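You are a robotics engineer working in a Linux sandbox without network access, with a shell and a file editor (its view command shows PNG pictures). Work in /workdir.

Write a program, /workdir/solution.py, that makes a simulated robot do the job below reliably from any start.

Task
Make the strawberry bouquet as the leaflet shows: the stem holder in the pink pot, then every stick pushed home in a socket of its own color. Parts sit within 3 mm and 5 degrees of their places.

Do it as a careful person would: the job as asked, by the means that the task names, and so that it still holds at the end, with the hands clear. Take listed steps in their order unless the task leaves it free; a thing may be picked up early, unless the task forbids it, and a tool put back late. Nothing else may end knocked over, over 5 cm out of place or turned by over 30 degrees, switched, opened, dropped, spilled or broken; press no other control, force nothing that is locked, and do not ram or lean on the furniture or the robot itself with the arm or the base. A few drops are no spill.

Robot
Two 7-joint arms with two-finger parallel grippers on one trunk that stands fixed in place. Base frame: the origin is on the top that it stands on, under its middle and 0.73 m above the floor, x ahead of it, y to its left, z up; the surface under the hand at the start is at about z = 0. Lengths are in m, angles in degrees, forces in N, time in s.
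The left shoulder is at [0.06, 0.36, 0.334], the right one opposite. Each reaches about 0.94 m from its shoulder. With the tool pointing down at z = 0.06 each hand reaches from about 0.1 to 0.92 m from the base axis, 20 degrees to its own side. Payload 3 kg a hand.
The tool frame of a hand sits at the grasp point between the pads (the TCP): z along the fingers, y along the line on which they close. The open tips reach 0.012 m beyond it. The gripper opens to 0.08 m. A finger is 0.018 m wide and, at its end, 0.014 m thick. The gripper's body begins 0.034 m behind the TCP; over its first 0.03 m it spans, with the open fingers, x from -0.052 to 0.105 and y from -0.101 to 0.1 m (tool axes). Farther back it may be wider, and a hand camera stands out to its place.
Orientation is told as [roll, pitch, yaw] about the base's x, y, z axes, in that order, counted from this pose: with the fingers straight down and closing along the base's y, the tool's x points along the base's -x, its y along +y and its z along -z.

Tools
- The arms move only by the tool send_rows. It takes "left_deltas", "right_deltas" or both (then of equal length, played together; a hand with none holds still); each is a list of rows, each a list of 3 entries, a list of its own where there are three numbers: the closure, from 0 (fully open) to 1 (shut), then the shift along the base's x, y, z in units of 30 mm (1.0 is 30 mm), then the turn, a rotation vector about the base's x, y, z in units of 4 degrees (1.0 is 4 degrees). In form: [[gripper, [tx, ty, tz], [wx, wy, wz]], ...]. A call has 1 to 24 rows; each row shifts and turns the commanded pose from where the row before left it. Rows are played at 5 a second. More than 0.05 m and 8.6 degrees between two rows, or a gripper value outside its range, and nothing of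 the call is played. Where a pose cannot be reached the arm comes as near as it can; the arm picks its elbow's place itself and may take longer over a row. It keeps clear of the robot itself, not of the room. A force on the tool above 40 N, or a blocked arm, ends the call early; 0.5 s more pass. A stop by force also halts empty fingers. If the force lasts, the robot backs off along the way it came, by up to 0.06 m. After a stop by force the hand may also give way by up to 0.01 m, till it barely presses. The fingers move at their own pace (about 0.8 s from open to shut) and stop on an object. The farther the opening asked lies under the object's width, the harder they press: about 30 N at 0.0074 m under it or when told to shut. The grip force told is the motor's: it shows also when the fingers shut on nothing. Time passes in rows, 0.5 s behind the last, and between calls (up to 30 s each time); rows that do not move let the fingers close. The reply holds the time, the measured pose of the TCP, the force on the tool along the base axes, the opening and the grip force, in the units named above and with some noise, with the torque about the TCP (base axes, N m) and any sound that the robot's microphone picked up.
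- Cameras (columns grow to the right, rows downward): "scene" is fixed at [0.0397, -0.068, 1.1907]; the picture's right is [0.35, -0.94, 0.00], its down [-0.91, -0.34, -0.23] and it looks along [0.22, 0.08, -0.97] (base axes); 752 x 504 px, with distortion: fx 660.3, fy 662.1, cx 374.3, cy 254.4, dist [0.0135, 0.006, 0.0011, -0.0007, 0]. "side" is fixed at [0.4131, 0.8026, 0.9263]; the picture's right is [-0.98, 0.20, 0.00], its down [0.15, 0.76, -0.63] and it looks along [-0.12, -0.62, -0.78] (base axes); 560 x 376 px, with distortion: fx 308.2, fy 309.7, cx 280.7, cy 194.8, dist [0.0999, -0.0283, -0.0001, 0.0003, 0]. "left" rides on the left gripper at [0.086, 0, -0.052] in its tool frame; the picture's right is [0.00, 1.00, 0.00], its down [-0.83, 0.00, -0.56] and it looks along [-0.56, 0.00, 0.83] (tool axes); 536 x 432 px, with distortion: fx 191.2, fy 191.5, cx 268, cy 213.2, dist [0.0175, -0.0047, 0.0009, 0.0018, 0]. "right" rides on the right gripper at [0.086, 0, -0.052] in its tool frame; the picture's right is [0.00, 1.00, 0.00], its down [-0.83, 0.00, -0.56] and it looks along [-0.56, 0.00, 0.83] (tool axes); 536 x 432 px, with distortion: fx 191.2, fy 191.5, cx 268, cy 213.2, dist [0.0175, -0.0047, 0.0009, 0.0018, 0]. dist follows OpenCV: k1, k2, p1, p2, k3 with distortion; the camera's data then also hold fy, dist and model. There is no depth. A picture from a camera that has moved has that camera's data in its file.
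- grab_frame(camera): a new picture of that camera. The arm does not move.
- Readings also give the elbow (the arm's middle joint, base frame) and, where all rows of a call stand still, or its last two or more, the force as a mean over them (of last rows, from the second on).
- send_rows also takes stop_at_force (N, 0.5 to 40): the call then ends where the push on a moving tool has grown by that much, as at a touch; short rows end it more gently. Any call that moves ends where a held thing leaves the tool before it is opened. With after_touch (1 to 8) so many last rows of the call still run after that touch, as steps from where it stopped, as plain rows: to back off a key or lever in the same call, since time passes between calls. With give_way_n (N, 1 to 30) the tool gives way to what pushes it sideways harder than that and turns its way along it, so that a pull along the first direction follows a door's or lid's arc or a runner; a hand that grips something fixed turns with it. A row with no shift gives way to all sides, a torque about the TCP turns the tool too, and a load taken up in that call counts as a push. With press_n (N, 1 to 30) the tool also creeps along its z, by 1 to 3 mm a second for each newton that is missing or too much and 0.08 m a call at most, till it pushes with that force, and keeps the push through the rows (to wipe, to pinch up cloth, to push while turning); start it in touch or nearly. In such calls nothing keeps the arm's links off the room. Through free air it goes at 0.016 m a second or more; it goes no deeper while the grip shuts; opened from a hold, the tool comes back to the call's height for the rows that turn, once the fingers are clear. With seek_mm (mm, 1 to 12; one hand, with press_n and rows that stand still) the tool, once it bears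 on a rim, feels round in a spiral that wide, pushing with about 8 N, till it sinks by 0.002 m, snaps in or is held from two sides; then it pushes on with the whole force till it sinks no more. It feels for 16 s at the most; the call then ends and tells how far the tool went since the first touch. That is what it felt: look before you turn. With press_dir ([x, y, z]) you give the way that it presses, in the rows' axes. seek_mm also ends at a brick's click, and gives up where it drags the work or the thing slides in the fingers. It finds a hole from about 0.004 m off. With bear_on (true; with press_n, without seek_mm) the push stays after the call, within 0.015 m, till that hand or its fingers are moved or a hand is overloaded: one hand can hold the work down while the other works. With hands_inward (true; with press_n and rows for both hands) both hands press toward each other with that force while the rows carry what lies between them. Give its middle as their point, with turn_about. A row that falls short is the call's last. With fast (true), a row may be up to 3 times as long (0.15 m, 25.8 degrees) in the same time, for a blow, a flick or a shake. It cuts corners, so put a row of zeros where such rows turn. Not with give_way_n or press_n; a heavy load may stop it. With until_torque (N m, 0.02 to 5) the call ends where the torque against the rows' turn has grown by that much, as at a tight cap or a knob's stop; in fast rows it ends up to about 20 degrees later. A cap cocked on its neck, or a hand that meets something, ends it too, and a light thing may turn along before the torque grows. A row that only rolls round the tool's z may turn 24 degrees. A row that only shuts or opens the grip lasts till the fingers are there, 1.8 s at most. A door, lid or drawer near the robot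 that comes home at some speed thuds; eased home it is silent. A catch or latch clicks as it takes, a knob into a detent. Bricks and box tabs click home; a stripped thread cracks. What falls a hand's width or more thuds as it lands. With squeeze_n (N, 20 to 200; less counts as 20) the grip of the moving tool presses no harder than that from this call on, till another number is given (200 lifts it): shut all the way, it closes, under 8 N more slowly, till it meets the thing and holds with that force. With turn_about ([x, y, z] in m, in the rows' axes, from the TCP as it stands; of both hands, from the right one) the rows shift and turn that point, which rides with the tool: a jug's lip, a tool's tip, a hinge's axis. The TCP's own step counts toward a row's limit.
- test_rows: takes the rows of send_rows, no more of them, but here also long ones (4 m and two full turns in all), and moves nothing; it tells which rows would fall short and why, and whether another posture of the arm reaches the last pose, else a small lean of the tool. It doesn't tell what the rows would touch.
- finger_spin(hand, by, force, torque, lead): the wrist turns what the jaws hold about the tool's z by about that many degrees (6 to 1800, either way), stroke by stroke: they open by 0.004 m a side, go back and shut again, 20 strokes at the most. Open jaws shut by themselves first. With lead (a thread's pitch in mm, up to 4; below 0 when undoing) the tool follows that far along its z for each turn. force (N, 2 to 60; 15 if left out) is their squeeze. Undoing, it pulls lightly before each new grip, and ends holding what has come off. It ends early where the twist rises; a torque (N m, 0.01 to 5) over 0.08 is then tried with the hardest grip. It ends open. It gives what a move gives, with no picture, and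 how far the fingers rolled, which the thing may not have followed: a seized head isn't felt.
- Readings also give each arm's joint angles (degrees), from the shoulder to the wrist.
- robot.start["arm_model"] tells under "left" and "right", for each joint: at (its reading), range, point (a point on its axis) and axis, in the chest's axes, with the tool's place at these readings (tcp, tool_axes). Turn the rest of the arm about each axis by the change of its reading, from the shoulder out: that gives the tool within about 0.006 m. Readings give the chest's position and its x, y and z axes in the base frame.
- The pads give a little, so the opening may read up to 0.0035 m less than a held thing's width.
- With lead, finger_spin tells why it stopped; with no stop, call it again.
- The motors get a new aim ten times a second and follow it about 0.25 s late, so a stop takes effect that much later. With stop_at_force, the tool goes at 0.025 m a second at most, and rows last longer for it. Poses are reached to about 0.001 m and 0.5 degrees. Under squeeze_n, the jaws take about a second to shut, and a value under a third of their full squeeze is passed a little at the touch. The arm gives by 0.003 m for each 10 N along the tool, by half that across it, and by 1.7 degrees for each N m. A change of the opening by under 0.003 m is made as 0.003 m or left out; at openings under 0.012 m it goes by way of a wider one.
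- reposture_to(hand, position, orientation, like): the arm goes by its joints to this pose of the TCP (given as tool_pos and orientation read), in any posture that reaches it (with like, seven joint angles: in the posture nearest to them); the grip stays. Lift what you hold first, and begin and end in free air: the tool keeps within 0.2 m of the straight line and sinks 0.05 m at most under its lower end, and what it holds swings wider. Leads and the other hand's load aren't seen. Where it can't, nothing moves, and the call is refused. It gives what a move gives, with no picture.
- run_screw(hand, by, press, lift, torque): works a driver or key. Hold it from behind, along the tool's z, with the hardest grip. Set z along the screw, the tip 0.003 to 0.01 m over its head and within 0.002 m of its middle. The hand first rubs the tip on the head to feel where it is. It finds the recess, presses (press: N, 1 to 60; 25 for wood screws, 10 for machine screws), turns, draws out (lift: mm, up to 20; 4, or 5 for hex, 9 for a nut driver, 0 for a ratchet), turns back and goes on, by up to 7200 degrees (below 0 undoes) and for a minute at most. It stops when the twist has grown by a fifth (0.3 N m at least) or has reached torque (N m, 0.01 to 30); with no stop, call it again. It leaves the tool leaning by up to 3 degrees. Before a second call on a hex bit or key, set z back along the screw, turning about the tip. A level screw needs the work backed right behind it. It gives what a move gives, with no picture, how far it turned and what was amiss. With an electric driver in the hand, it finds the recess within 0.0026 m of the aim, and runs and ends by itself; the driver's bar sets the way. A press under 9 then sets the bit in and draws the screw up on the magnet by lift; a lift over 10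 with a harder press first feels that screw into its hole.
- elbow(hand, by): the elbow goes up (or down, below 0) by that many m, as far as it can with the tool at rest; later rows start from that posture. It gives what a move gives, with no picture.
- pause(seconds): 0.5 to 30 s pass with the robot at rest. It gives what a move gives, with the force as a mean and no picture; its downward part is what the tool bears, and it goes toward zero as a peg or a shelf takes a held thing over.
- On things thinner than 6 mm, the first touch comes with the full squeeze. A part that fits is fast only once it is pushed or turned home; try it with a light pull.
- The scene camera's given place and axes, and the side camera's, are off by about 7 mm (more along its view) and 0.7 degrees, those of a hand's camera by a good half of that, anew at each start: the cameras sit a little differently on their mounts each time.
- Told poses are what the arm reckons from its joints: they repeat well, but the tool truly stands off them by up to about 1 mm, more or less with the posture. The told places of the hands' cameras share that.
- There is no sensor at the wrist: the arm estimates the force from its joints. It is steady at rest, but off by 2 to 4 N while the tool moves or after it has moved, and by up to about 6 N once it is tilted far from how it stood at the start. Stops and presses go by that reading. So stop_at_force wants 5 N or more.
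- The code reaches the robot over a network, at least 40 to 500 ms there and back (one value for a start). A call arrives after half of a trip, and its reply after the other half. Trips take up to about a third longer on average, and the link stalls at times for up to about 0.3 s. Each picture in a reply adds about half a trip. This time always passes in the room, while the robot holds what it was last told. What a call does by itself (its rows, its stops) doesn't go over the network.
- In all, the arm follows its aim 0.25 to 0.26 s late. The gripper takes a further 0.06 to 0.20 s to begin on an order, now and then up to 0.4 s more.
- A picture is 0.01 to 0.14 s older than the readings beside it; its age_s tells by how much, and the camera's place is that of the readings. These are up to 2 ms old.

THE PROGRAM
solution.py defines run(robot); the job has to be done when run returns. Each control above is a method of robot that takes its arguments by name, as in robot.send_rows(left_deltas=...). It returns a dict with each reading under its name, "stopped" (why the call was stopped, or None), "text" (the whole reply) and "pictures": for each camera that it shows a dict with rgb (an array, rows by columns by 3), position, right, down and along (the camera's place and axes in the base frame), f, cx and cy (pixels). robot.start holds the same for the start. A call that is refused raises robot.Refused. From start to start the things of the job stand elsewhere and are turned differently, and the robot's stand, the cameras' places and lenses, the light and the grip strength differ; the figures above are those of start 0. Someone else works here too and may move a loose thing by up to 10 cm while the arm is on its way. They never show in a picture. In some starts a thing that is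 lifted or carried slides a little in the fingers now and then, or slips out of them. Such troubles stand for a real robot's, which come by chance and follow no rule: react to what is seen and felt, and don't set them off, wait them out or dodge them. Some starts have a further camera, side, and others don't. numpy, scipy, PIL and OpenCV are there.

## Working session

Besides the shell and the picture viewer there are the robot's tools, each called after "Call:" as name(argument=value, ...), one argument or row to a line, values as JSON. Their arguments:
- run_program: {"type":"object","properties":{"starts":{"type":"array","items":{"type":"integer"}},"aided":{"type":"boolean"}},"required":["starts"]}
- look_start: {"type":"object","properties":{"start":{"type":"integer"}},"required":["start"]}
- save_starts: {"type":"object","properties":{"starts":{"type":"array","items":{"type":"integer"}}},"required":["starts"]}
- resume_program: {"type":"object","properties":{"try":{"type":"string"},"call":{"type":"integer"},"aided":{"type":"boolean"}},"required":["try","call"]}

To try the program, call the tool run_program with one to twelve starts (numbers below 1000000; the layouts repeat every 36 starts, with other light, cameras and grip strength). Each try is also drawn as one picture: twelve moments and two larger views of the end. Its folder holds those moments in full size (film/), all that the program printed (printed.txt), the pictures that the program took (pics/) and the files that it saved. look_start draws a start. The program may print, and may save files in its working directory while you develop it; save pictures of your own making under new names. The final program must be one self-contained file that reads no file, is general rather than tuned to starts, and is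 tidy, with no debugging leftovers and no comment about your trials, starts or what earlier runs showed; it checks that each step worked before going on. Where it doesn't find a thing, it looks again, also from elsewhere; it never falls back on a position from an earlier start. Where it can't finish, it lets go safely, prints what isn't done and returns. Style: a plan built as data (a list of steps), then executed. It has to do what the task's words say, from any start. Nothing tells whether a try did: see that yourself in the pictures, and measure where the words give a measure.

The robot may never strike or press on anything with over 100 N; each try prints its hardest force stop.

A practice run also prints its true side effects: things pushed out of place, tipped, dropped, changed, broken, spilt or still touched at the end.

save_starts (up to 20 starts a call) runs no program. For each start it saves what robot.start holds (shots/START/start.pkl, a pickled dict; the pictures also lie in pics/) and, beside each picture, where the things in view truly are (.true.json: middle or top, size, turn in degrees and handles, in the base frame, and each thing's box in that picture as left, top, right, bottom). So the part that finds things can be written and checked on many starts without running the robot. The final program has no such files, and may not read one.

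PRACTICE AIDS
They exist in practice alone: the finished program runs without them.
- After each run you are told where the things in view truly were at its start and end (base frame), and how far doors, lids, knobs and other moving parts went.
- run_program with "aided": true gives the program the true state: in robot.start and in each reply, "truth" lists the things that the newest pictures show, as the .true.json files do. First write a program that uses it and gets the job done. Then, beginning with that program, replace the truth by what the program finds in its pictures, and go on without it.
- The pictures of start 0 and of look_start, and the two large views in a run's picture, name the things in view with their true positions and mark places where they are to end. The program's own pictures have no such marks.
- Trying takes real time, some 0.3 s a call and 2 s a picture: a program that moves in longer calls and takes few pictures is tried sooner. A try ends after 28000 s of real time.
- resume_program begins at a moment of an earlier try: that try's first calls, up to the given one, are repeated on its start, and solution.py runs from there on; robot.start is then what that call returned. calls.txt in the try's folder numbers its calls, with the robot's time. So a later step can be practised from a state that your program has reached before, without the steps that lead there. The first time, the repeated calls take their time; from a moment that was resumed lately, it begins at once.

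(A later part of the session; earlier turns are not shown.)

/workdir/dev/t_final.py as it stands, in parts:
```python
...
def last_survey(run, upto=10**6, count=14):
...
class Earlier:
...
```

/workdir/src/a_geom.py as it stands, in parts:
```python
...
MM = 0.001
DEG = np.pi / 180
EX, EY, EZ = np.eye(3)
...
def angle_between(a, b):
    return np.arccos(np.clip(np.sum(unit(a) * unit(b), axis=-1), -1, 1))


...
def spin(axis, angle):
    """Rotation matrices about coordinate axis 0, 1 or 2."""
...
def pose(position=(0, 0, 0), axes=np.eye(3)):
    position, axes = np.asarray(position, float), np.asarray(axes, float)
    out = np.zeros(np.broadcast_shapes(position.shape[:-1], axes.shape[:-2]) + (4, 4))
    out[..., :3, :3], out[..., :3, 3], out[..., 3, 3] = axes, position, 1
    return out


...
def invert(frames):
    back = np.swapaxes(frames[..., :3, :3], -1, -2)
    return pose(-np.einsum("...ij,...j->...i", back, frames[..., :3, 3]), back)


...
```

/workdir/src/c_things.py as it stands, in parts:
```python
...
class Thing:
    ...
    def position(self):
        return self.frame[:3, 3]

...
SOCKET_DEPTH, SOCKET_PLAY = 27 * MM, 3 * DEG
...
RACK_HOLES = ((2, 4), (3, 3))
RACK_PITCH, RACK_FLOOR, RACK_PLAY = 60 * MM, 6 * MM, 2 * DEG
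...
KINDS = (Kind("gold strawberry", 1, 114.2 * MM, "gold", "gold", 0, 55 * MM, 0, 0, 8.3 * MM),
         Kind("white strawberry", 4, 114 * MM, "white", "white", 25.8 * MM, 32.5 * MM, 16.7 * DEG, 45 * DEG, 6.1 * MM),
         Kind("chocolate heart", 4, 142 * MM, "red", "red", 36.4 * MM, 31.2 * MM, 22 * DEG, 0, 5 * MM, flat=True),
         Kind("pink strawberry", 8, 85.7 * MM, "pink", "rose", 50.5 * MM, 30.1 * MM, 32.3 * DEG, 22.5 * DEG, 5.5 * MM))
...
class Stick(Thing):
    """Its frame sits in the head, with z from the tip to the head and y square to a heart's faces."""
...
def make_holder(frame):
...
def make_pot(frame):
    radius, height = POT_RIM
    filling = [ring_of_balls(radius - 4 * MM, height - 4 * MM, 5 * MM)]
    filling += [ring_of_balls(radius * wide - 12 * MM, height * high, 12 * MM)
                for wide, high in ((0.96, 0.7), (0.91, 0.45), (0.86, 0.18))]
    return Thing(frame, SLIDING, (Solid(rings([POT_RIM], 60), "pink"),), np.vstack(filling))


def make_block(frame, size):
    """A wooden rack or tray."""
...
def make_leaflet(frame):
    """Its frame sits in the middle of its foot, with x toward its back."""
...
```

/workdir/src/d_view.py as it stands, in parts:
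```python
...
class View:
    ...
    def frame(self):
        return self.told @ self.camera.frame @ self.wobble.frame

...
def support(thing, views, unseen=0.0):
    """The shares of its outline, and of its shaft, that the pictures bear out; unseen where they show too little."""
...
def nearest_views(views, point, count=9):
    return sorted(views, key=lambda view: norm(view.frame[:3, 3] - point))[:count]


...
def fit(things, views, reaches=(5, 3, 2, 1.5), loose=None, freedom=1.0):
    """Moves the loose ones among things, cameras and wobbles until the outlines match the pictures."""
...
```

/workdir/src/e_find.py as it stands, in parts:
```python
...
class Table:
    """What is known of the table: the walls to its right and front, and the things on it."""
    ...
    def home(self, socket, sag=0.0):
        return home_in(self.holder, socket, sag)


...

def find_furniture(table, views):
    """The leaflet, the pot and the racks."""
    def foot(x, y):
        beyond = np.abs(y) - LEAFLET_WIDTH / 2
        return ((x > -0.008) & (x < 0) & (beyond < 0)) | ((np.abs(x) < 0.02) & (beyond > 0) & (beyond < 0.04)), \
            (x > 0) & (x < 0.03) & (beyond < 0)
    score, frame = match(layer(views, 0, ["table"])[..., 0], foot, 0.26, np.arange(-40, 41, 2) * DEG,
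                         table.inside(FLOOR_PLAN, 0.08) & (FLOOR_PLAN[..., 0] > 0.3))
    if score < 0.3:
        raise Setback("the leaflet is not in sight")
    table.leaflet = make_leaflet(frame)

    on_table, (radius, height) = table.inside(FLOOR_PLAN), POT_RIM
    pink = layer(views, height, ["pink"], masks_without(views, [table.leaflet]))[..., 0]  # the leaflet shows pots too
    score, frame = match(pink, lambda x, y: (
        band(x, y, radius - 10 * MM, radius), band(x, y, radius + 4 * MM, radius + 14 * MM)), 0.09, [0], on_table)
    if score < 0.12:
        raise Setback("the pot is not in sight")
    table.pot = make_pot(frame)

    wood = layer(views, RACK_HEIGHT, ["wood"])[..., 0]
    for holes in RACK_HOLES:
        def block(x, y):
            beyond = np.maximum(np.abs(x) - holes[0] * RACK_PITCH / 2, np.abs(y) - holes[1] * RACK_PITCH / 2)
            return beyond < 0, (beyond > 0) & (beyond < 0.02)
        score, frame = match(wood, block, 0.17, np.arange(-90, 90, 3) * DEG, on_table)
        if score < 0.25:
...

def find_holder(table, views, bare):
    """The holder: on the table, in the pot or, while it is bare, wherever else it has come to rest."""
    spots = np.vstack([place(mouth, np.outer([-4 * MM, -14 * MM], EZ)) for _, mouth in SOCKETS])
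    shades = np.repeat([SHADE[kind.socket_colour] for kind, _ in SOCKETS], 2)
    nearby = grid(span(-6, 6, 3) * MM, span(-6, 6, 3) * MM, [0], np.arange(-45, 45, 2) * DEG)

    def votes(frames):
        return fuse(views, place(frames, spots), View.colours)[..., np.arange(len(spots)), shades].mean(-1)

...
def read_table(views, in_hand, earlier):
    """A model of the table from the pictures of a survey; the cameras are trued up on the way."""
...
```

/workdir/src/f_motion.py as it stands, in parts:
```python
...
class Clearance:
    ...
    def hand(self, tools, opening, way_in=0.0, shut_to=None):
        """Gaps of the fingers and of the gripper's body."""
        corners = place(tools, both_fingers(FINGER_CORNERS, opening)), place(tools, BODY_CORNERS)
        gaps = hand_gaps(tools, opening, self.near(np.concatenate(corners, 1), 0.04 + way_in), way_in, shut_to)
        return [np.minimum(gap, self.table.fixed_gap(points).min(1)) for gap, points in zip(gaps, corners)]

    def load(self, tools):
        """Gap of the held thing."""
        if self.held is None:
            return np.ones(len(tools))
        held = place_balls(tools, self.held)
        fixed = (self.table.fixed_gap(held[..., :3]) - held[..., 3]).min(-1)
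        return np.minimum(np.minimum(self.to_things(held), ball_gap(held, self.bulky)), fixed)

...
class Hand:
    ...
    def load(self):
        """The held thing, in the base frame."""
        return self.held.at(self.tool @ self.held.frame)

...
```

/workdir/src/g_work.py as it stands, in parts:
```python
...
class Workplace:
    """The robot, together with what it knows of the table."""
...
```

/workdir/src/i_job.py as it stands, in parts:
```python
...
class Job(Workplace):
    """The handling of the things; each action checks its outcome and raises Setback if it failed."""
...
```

View /workdir/runs/055_start4734/film.png

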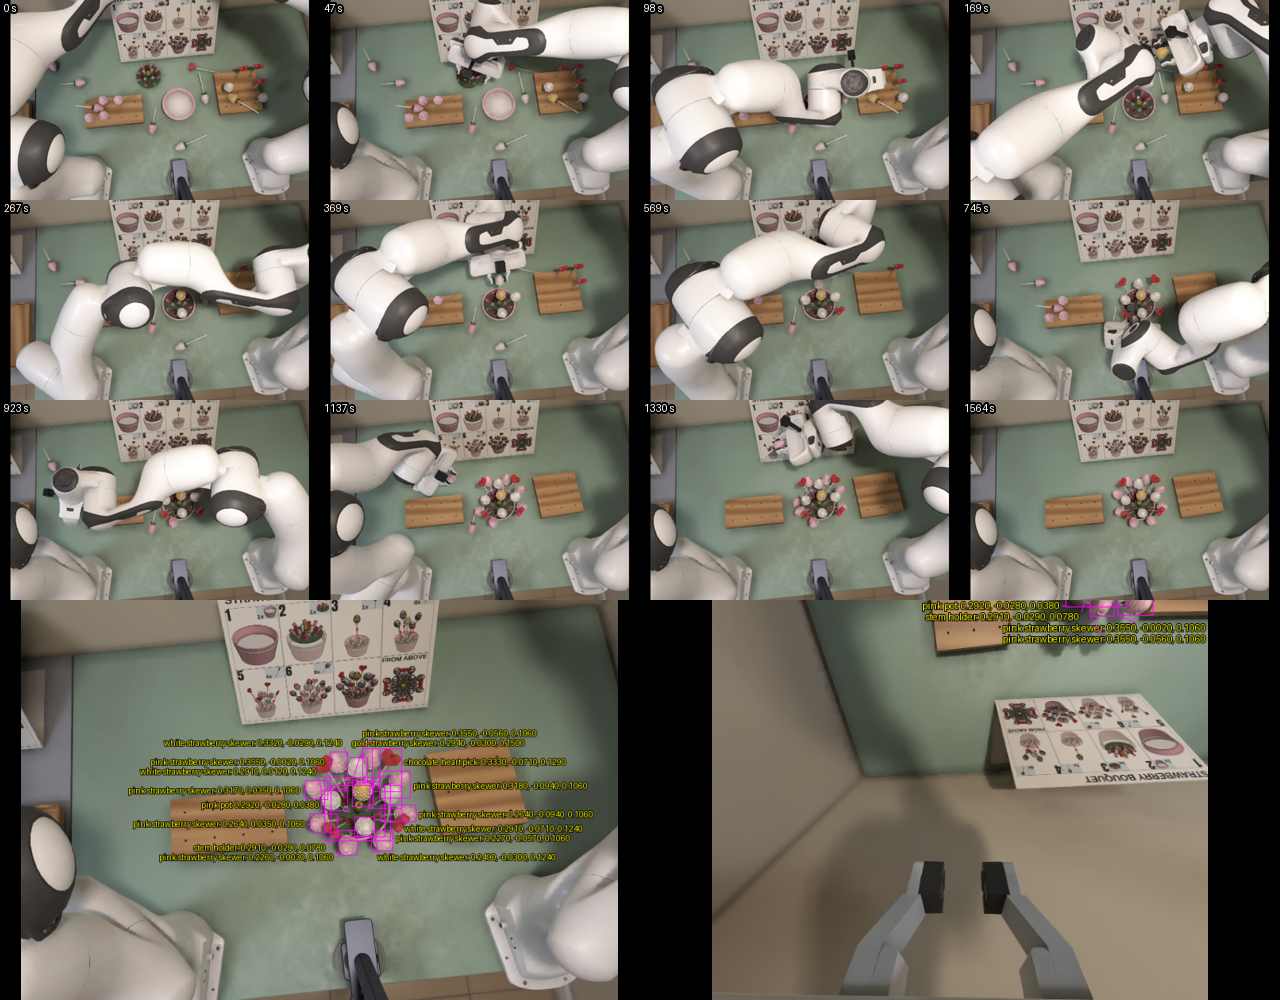

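```bash
cd /workdir && python3 - <<'EOF'
import cv2,glob,numpy as np
ims=[]
for s in [3369,2412,7753,4323,3643,8420,8494,8260,7909,4734]:
    im=cv2.imread(sorted(glob.glob(f'runs/055_start{s}/film/*'))[-1])[70:330,130:520]
    im=cv2.resize(im,None,fx=1.25,fy=1.25,interpolation=cv2.INTER_CUBIC); cv2.putText(im,str(s),(4,20),0,.7,(0,255,255),2); ims.append(im)
ims+= [ims[0]*0]*2
cv2.imwrite('/tmp/o.png',np.vstack([np.hstack(ims[i:i+4]) for i in (0,4,8)]))
EOF
ls runs/055_start7909/pics/*.png | sed 's/.*\///' | sort -n | tail -24 | tr '\n' ' '; tail -3 runs/055_start7909/calls.txt
cat > /tmp/h2.py <<'EOF'
__name__='x'
exec(open('dev/t_final.py').read())
def hearts(T,V,n=9):
    for s in sorted([s for s in T.sticks if s.kind.flat and s.socket is not None],key=lambda s:s.socket):
        k=s.socket; N=nearest_views(V,s.position,n); R=[]
        for roll in np.arange(-12,13,4)*DEG:
            t=Stick(s.kind,T.home(k,SOCKET_PLAY)@pose(EZ*.002,spin(2,roll))); fit([t],N,(7,4,2.5,1.5,1.5,1.5)); rel=invert(T.home(k,SOCKET_PLAY))@t.frame
            R.append((round(support(t,N)[0],2),round((np.arctan2(rel[1,0],rel[0,0])/DEG+90)%180-90,1)))
        print(k,s.position.round(3),[(float(a),float(b)) for a,b in R])
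V=last_survey('055_start8420'); T=read_table(V,[],Earlier()); print('holder yaw',np.arctan2(T.holder.frame[1,0],T.holder.frame[0,0])/DEG); hearts(T,V,14)
EOF
python3 /tmp/h2.py
```

```text
817_right.png 819_right.png 826_left.png 828_left.png 841_right.png 845_right.png 856_right.png 861_right.png 863_right.png 868_right.png 873_left.png 876_left.png 878_left.png 880_left.png 883_left.png 886_left.png 889_left.png 893_right.png 895_right.png 898_right.png 901_right.png 905_right.png 908_right.png 911_right.png 846 1427.3 s reposture_to
847 1427.5 s grab_frame
848 1430.7 s reposture_to
holder yaw 43.55088303810997
5 [0.394 0.027 0.188] [(0.54, 4.2), (0.54, 4.2), (0.54, 4.2), (0.55, 4.3), (0.55, 4.3), (0.55, 4.3), (0.55, 4.3)]
6 [0.273 0.03  0.187] [(0.83, 1.7), (0.83, 1.7), (0.83, 1.8), (0.83, 1.8), (0.83, 1.8), (0.83, 1.8), (0.83, 1.8)]
7 [ 0.271 -0.092  0.187] [(0.8, 2.6), (0.8, 2.6), (0.8, 2.6), (0.8, 2.7), (0.8, 2.7), (0.8, 2.7), (0.8, 2.7)]
8 [ 0.391 -0.094  0.187] [(0.75, 2.5), (0.75, 2.5), (0.75, 2.5), (0.75, 2.5), (0.75, 2.5), (0.75, 2.5), (0.75, 2.5)]
```

View /tmp/o.png

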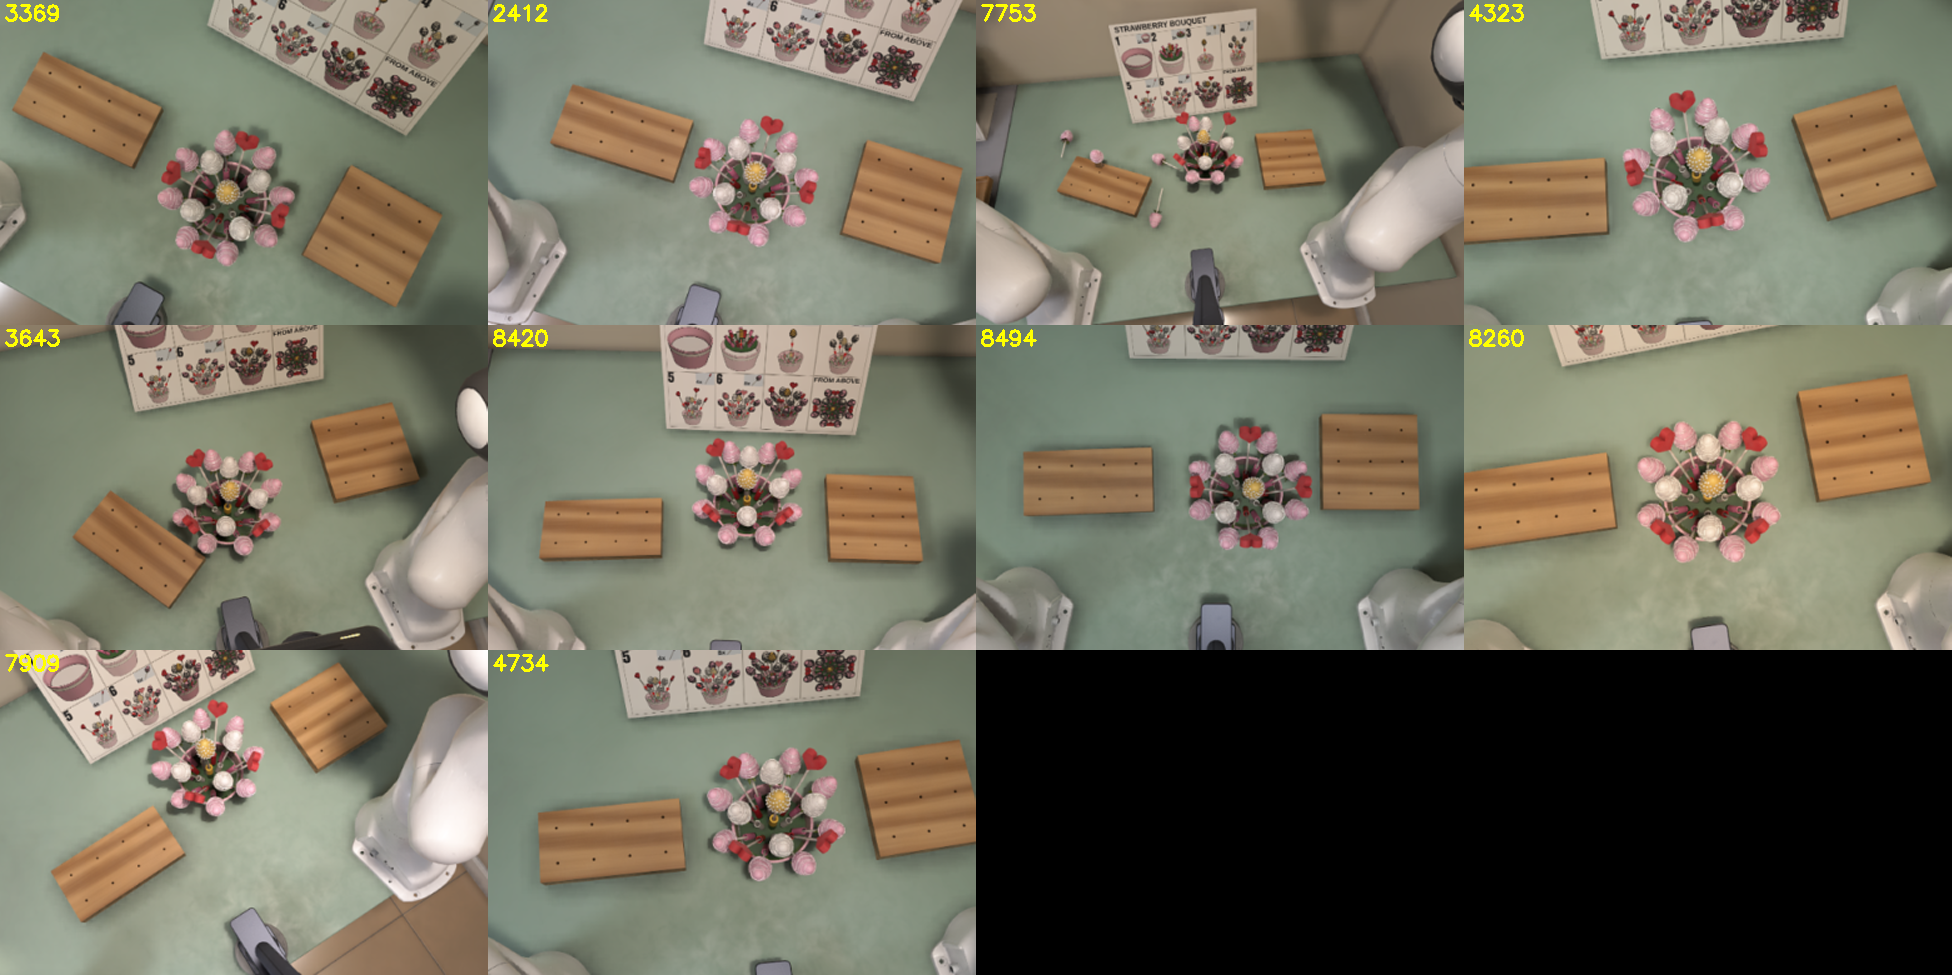

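```bash
cd /workdir && cat > /tmp/h3.py <<'EOF'
__name__='x'
exec(open('dev/t_final.py').read())
src=open('src/e_find.py').read()
exec(src[src.index('def find_furniture'):src.index('def find_holder')].replace('score < 0.12','print("pot score",score,frame[:2,3])').replace('table.pot = make_pot(frame)','table.pot = make_pot(pose([.342,-.101,0]))'))
V=last_survey('055_start7909'); T=read_table(V,[],Earlier()); print(sum(s.socket is not None for s in T.sticks),T.pot.position)
for s in sorted([s for s in T.sticks if s.kind.flat and s.socket is not None],key=lambda s:s.socket):
    k=s.socket; N=nearest_views(V,s.position,14); R=[]
    for roll in np.arange(-90,90,15)*DEG:
        t=Stick(s.kind,T.home(k,SOCKET_PLAY)@pose(EZ*.002,spin(2,roll))); fit([t],N,(7,4,2.5,1.5,1.5)); rel=invert(T.home(k,SOCKET_PLAY))@t.frame
        R.append((support(t,N)[0],rel[2,3]/MM,angle_between(t.axis,T.home(k)[:3,2])/DEG,(np.arctan2(rel[1,0],rel[0,0])/DEG+90)%180-90))
    print('[sup %.2f dz %.1f lean %.1f roll %.0f]'%max(R))
EOF
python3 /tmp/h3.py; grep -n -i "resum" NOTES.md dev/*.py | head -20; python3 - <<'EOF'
import glob
F=sorted(glob.glob('/workdir/runs/054_start2204/pics/*.png'),key=lambda f:int(f.split('/')[-1].split('_')[0])); F=[f.split('/')[-1] for f in F if not f.split('/')[-1].startswith('000')]
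L=open('/workdir/runs/054_start2204/calls.txt').read().splitlines(); G=[l for l in L if 'grab_frame' in l]
print(len(F),len(G),len(L))
for f,g in zip(F,G):
    if 525<int(f.split('_')[0])<565: print(f,g)
print(*L[485:505],sep='\n')
EOF
```

```text
pot score 0.07644356 [ 0.348 -0.096]
17 [ 0.342 -0.101 -0.   ]
[sup 0.80 dz 1.8 lean 3.1 roll -0]
[sup 0.56 dz 1.9 lean 3.2 roll 2]
[sup 0.73 dz 2.3 lean 2.5 roll -2]
[sup 0.80 dz 2.0 lean 2.8 roll 2]
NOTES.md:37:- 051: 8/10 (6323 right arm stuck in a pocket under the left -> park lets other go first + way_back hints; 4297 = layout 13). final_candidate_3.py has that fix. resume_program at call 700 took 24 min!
218 218 819
530_left.png 478 788.2 s grab_frame
535_left.png 483 798.3 s grab_frame
545_left.png 492 815.5 s grab_frame
548_left.png 495 819.6 s grab_frame
550_left.png 497 822.1 s grab_frame
555_left.png 502 830.4 s grab_frame
558_left.png 505 836.4 s grab_frame
560_left.png 507 838.2 s grab_frame
562_left.png 509 840.9 s grab_frame
564_left.png 511 843.0 s grab_frame
486 804.7 s send_rows
487 805.7 s send_rows
488 809.1 s send_rows
489 811.2 s reposture_to
490 813.2 s reposture_to
491 815.4 s reposture_to
492 815.5 s grab_frame
493 817.9 s reposture_to
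494 819.5 s reposture_to
495 819.6 s grab_frame
496 822.0 s send_rows
497 822.1 s grab_frame
498 823.1 s send_rows
499 825.6 s send_rows
500 826.6 s send_rows
501 830.3 s send_rows
502 830.4 s grab_frame
503 833.5 s reposture_to
504 836.4 s reposture_to
505 836.4 s grab_frame
```

```bash
cd /workdir && ls -d runs/05[23]*; for d in runs/05[23]*; do echo $d; diff backup/final_candidate_3.py $d/solution.py | grep '^>' | tail -30; done; cat build.sh; sed -n 1,60p src/f_motion.py | grep -n "start" ; grep -n "robot.start\|start\[" src/*.py
```

```text
runs/052_start6323
runs/052_start6323
> import pickle
>     s = robot.start
>     print(list(s))
>     print(s['text'][:900])
>     pickle.dump(dict(s), open('state.pkl', 'wb'))
cd /workdir; cat src/*.py $@ > solution.py; python3 -m py_compile solution.py && wc -l solution.py
src/a_geom.py:116:    return end[:3, 3] - start[:3, 3], Rotation.from_matrix(end[:3, :3] @ start[:3, :3].T).as_rotvec()
src/a_geom.py:121:    return pose(start[:3, 3] + shift * share, Rotation.from_rotvec(turn * share).as_matrix() @ start[:3, :3])
src/b_arm.py:76:        model = start["arm_model"][name]
src/b_arm.py:79:        self.shoulder = np.array(model["point"][0]) + start["chest position"]
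src/f_motion.py:157:        self.arm = Arm(name, driver.robot.start)
src/g_work.py:54:        self.robot, self.readings, self.knocks = robot, robot.start, 0
src/g_work.py:57:        self.table = Table(*green_extent([View(picture, Camera()) for picture in robot.start["pictures"].values()]))
```

```bash
cd /workdir && python3 - <<'EOF'
import pickle
s=pickle.load(open('runs/052_start6323/state.pkl','rb')); print(list(s), list(s['pictures']))
EOF
cat > /tmp/mk.py <<'EOF'
__name__='x'
exec(open('dev/t_final.py').read())
class E2:
    def planted(s,kind): return kind.count if kind.colour!='pink' else 0
T=read_table(last_survey('054_start2204',596),[],E2())
L=lambda a:np.round(a,5).tolist()
d=dict(walls=L([T.right,T.left,T.front]),pot=L(T.pot.frame),holder=L(T.holder.frame),leaflet=L(T.leaflet.frame),racks=[L(r.frame) for r in T.racks],
       sticks=[(KINDS.index(s.kind),L(s.frame),T.racks.index(s.rack) if s.rack else None,s.socket) for s in T.sticks])
print(len(T.sticks),sum(s.socket is not None for s in T.sticks))
open('dev/resume2204.py','w').write('''

_D = %r
_init = Workplace.__init__
def _resumed(self, robot):
    _init(self, robot)
    T = self.table = Table(*_D['walls'])
    T.pot, T.holder, T.leaflet = make_pot(np.array(_D['pot'])), make_holder(np.array(_D['holder'])), make_leaflet(np.array(_D['leaflet']))
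    T.racks = [make_block(np.array(f), np.array(h) * RACK_PITCH) for f, h in zip(_D['racks'], RACK_HOLES)]
    T.sticks = [Stick(KINDS[i], np.array(f), None if r is None else T.racks[r], s) for i, f, r, s in _D['sticks']]
Workplace.__init__ = _resumed
green_extent_ = green_extent
green_extent = lambda views: green_extent_(views) if len(views) > 2 else _D['walls']
_second = second_look
def second_look(table, stick, views):
    seen = _second(table, stick, views)
    if seen is not stick:
        print('stray', stick.socket, seen.position.round(3))
    return seen
_pick = Job.pick
def _logged(self, way):
    print('pick', way.hand.name, way.thing.position.round(3))
    _pick(self, way)
Job.pick = _logged
'''%d)
EOF
python3 /tmp/mk.py; sed -n 150,175p src/f_motion.py; sed -n 72,95p src/b_arm.py
```

```text
['stopped', 'text', 'time_s', 'left_tool_pos', 'left_orientation', 'left_force', 'left_moment', 'left_opening', 'left_grip_force', 'left_joint angles', 'left_elbow', 'right_tool_pos', 'right_orientation', 'right_force', 'right_moment', 'right_opening', 'right_grip_force', 'right_joint angles', 'right_elbow', 'chest position', 'chest axes', 'truth', 'pictures', 'arm_model'] []
17 9


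class Hand:
    """One arm of the robot: its pose, its grip and its camera."""

    def __init__(self, driver, name):
        self.driver, self.name = driver, name
        self.arm = Arm(name, driver.robot.start)
        self.closure = 1 - self.opening / FULL_OPENING
        self.way_back = []  # the postures by which the arm has come from its rest, the last one first
        self.held = None  # the thing in the fingers, with its frame in the tool's
        self.width = 0  # the opening at the time; it narrows as a berry slides out
        self.measured = self.confirmed = 0  # how often it was measured, and how often in a row it was found where it was

    def reading(self, key):
        return np.array(self.driver.readings[f"{self.name}_{key}"], float)

    @property
    def tool(self):
        turn = Rotation.from_euler("xyz", self.reading("orientation"), degrees=True)
        return pose(self.reading("tool_pos"), turn.as_matrix() @ TOOL_DOWN)

    @property
    def posture(self):
        return self.reading("joint angles") * DEG * self.arm.sense

class Arm:
    """Kinematics of one arm.  Postures are in radians, with the same sense on both sides."""

    def __init__(self, name, start):
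        model = start["arm_model"][name]
        self.name = name
        self.sense = np.array([-1, 1, -1, 1, -1, 1, -1]) if name == "left" else np.ones(7)
        self.shoulder = np.array(model["point"][0]) + start["chest position"]
        self.low, self.high = np.sort(np.array(model["range"]) * DEG * self.sense[:, None], 1).T
        self.low[5] = max(self.low[5], -26 * DEG)  # bent back farther, the hand comes too near the forearm
        self.foot = place_balls(pose(self.shoulder * [1, 1, 0]), FOOT_BALLS)

    def frames(self, postures):
        """The seven link frames and the tool frame: (..., 8, 4, 4)."""
        frame, out = pose(self.shoulder), []
        for joint in range(7):
            frame = frame @ pose(JOINT_OFFSETS[joint], spin(1 if joint % 2 else 2, postures[..., joint]))
            out.append(frame)
        return np.stack(out + [frame @ pose(JOINT_OFFSETS[7])], -3)

    def tool(self, postures):
        return self.frames(postures)[..., 7, :, :]

    def link_balls(self, frames):
```

```bash
cd /workdir && bash build.sh dev/resume2204.py
```

```text
2719 solution.py
```

Call:
resume_program(
  try="054_start2204",
  call=502,
  aided=false,
)

```text
start 2204: the program ran to its end; ended at 1443 s after 400 calls; force stops 0; side effects: none; picture: runs/056_start2204/film.png
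truly, at the start (base frame, m): pink pot middle [0.284, 0.084, 0.038], turned -84.0 degrees; stem holder middle [0.441, 0.218, 0.028], turned -91.0 degrees; gold strawberry skewer middle [0.508, 0.151, 0.02], turned 8.0 degrees; white strawberry skewer middle [0.12, -0.131, 0.022], turned -129.0 degrees; white strawberry skewer middle [0.27, -0.191, 0.077], turned 18.0 degrees; white strawberry skewer middle [0.272, -0.251, 0.077], turned -60.0 degrees; white strawberry skewer middle [0.241, -0.045, 0.022], turned -31.0 degrees; pink strawberry skewer middle [0.259, 0.462, 0.031], turned 135.0 degrees; pink strawberry skewer middle [0.272, 0.371, 0.063], turned -98.0 degrees; pink strawberry skewer middle [0.27, 0.311, 0.063], turned 148.0 degrees; pink strawberry skewer middle [0.27, 0.249, 0.063], turned -6.0 degrees; pink strawberry skewer middle [0.33, 0.431, 0.063], turned 131.0 degrees; pink strawberry skewer middle [0.33, 0.369, 0.063], turned -129.0 degrees; pink strawberry skewer middle [0.262, 0.189, 0.023], turned -99.0 degrees; pink strawberry skewer middle [0.386, 0.248, 0.021], turned -21.0 degrees; chocolate heart pick middle [0.331, -0.248, 0.084], turned 92.0 degrees
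truly, at the end (base frame, m): pink pot middle [0.315, 0.076, 0.038], turned -84.0 degrees; stem holder middle [0.314, 0.075, 0.078], turned -179.0 degrees; gold strawberry skewer middle [0.317, 0.075, 0.15], turned -25.0 degrees; white strawberry skewer middle [0.343, 0.105, 0.124], turned -117.0 degrees; white strawberry skewer middle [0.285, 0.045, 0.124], turned 111.0 degrees; white strawberry skewer middle [0.343, 0.046, 0.124], turned 94.0 degrees; white strawberry skewer middle [0.284, 0.104, 0.124], turned 143.0 degrees; pink strawberry skewer middle [0.378, 0.102, 0.106], turned 142.0 degrees; pink strawberry skewer middle [0.341, 0.011, 0.106], turned -164.0 degrees; pink strawberry skewer middle [0.248, 0.101, 0.106], turned 26.0 degrees; pink strawberry skewer middle [0.286, 0.14, 0.106], turned -135.0 degrees; pink strawberry skewer middle [0.249, 0.048, 0.106], turned -70.0 degrees; pink strawberry skewer middle [0.288, 0.01, 0.106], turned 124.0 degrees; pink strawberry skewer middle [0.34, 0.14, 0.106], turned 70.0 degrees; pink strawberry skewer middle [0.378, 0.049, 0.106], turned -108.0 degrees; chocolate heart pick middle [0.373, 0.076, 0.129], turned 90.0 degrees
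pick right [0.27  0.249 0.092]
pick right [0.283 0.141 0.016]
Another way is needed: the stick has slid in the fingers.
Another way is needed: the stick has slid in the fingers.
Another way is needed: the stick has slid in the fingers.
Another way is needed: the stick has slid in the fingers.
pick right [0.269 0.312 0.092]
Another way is needed: the stick has slid in the fingers.
pick left [0.329 0.432 0.092]
pick left [0.329 0.369 0.091]
pick left [0.272 0.372 0.092]
pick left [0.27  0.484 0.019]
Another way is needed: the stick has slid in the fingers.
pick left [0.388 0.254 0.017]
```

```bash
cd /workdir && cp backup/final_candidate_4.py solution.py && cmp solution.py runs/055_start3369/solution.py && echo restored
```

```text
restored
```

```bash
cd /workdir && ls runs/056_start2204/film; ls runs/056_start2204/pics/*.png | sed 's/.*\///' | sort -n | head -12 | tr '\n' ' '; head -4 runs/056_start2204/calls.txt; python3 - <<'EOF'
import cv2,glob,numpy as np
F=sorted(glob.glob('runs/056_start2204/pics/*.png'),key=lambda f:int(f.split('/')[-1].split('_')[0]))
ims=[]
for f in ['runs/054_start2204/pics/555_left.png',F[0],F[4],F[5],F[6],F[7]]:
    im=cv2.resize(cv2.imread(f),(536,432)); cv2.putText(im,f[5:8]+' '+f.split('/')[-1],(4,20),0,.6,(0,255,255),2); ims.append(im)
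cv2.imwrite('/tmp/o.png',np.vstack([np.hstack(ims[:3]),np.hstack(ims[3:])]))
EOF
```

```text
00_0s.png
01_49s.png
02_96s.png
03_164s.png
04_229s.png
05_359s.png
06_500s.png
07_723s.png
08_844s.png
09_1045s.png
10_1222s.png
11_1443s.png
554_left.png 557_left.png 560_left.png 562_left.png 564_left.png 568_left.png 571_left.png 574_left.png 578_right.png 580_right.png 583_right.png 586_right.png 1 2.8 s reposture_to
2 4.9 s reposture_to
3 7.0 s reposture_to
4 7.1 s grab_frame
```

View /tmp/o.png

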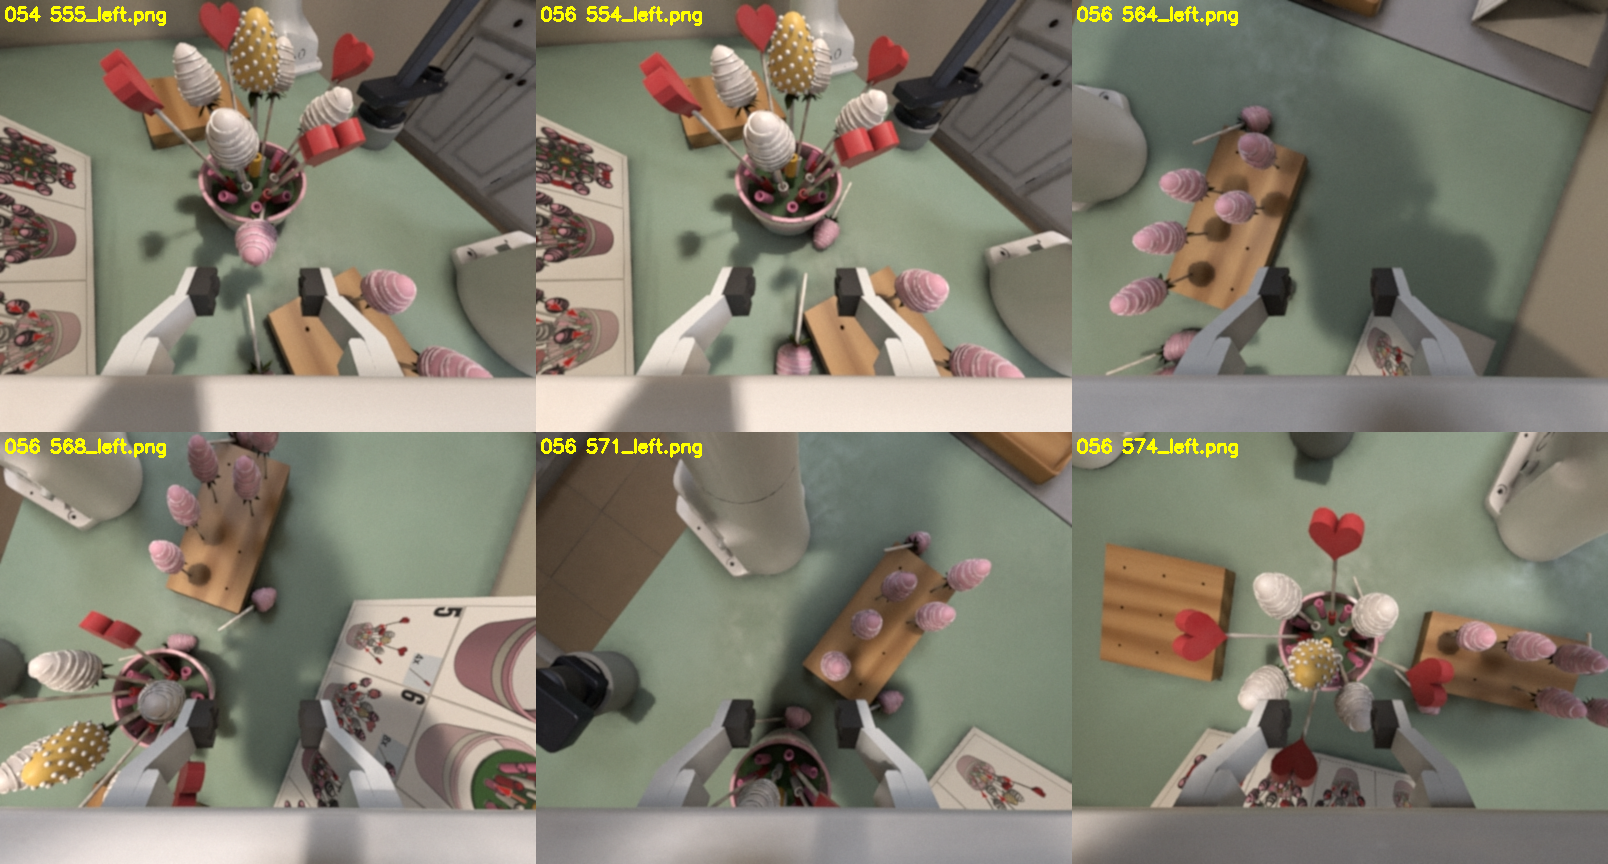

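```bash
cd /workdir && for d in runs/055_*; do cmp solution.py $d/solution.py; done; cat src/*.py | cmp - solution.py && echo "identical to the tested file"; python3 -m py_compile solution.py && grep -n -E "^import|^from" solution.py; grep -n -i -E "dbg|debug|truth|pickle|imread|imwrite|[^_.]open\(|layout|start [0-9]" solution.py; grep -c "print(" solution.py; python3 - <<'EOF'
import cv2,glob,numpy as np
F=sorted(glob.glob('runs/055_start7753/film/*'))
cv2.imwrite('/tmp/o.png',np.hstack([cv2.resize(cv2.imread(f),None,fx=1.4,fy=1.4) for f in (F[0],F[-1])]))
EOF
```

```text
identical to the tested file
8:import copy
9:import itertools
10:from contextlib import contextmanager, suppress
11:from dataclasses import dataclass, replace
12:from functools import cache, cached_property
14:import cv2
15:import numpy as np
16:from scipy import ndimage
17:from scipy.spatial import cKDTree
18:from scipy.spatial.transform import Rotation
5
```

View /tmp/o.png

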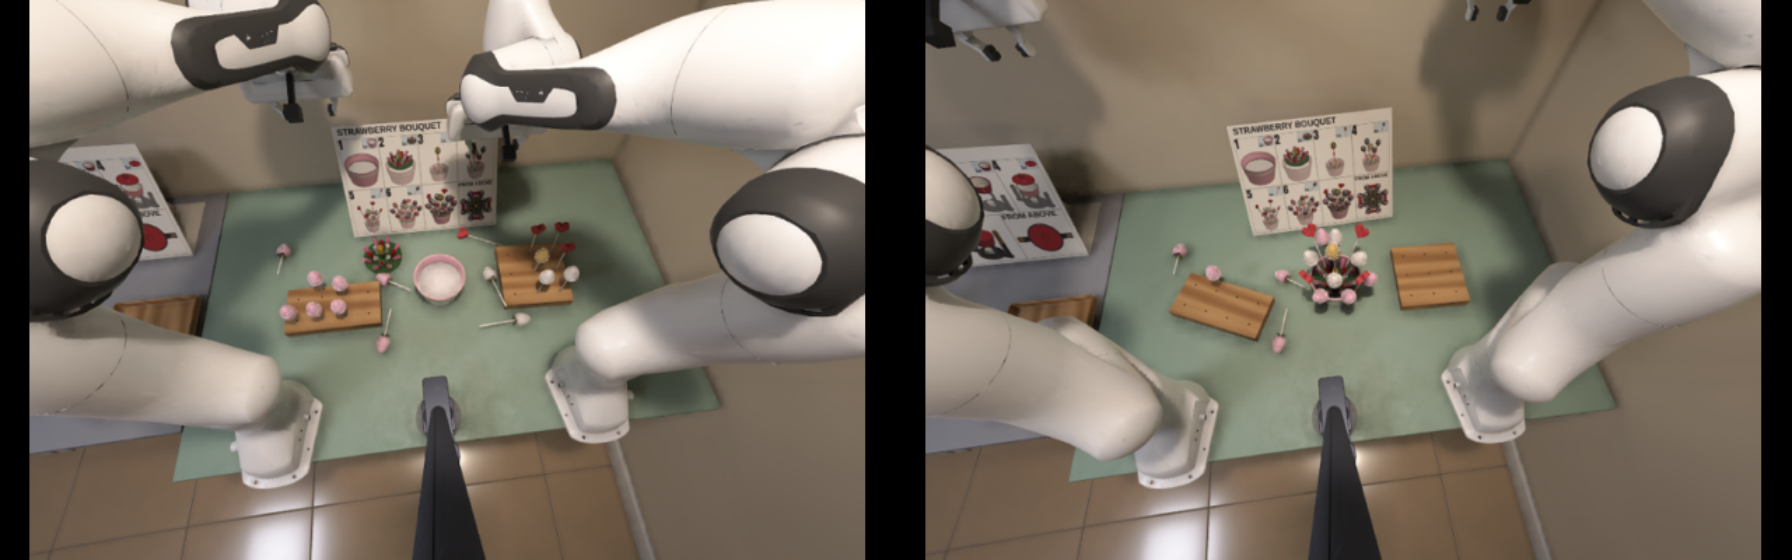

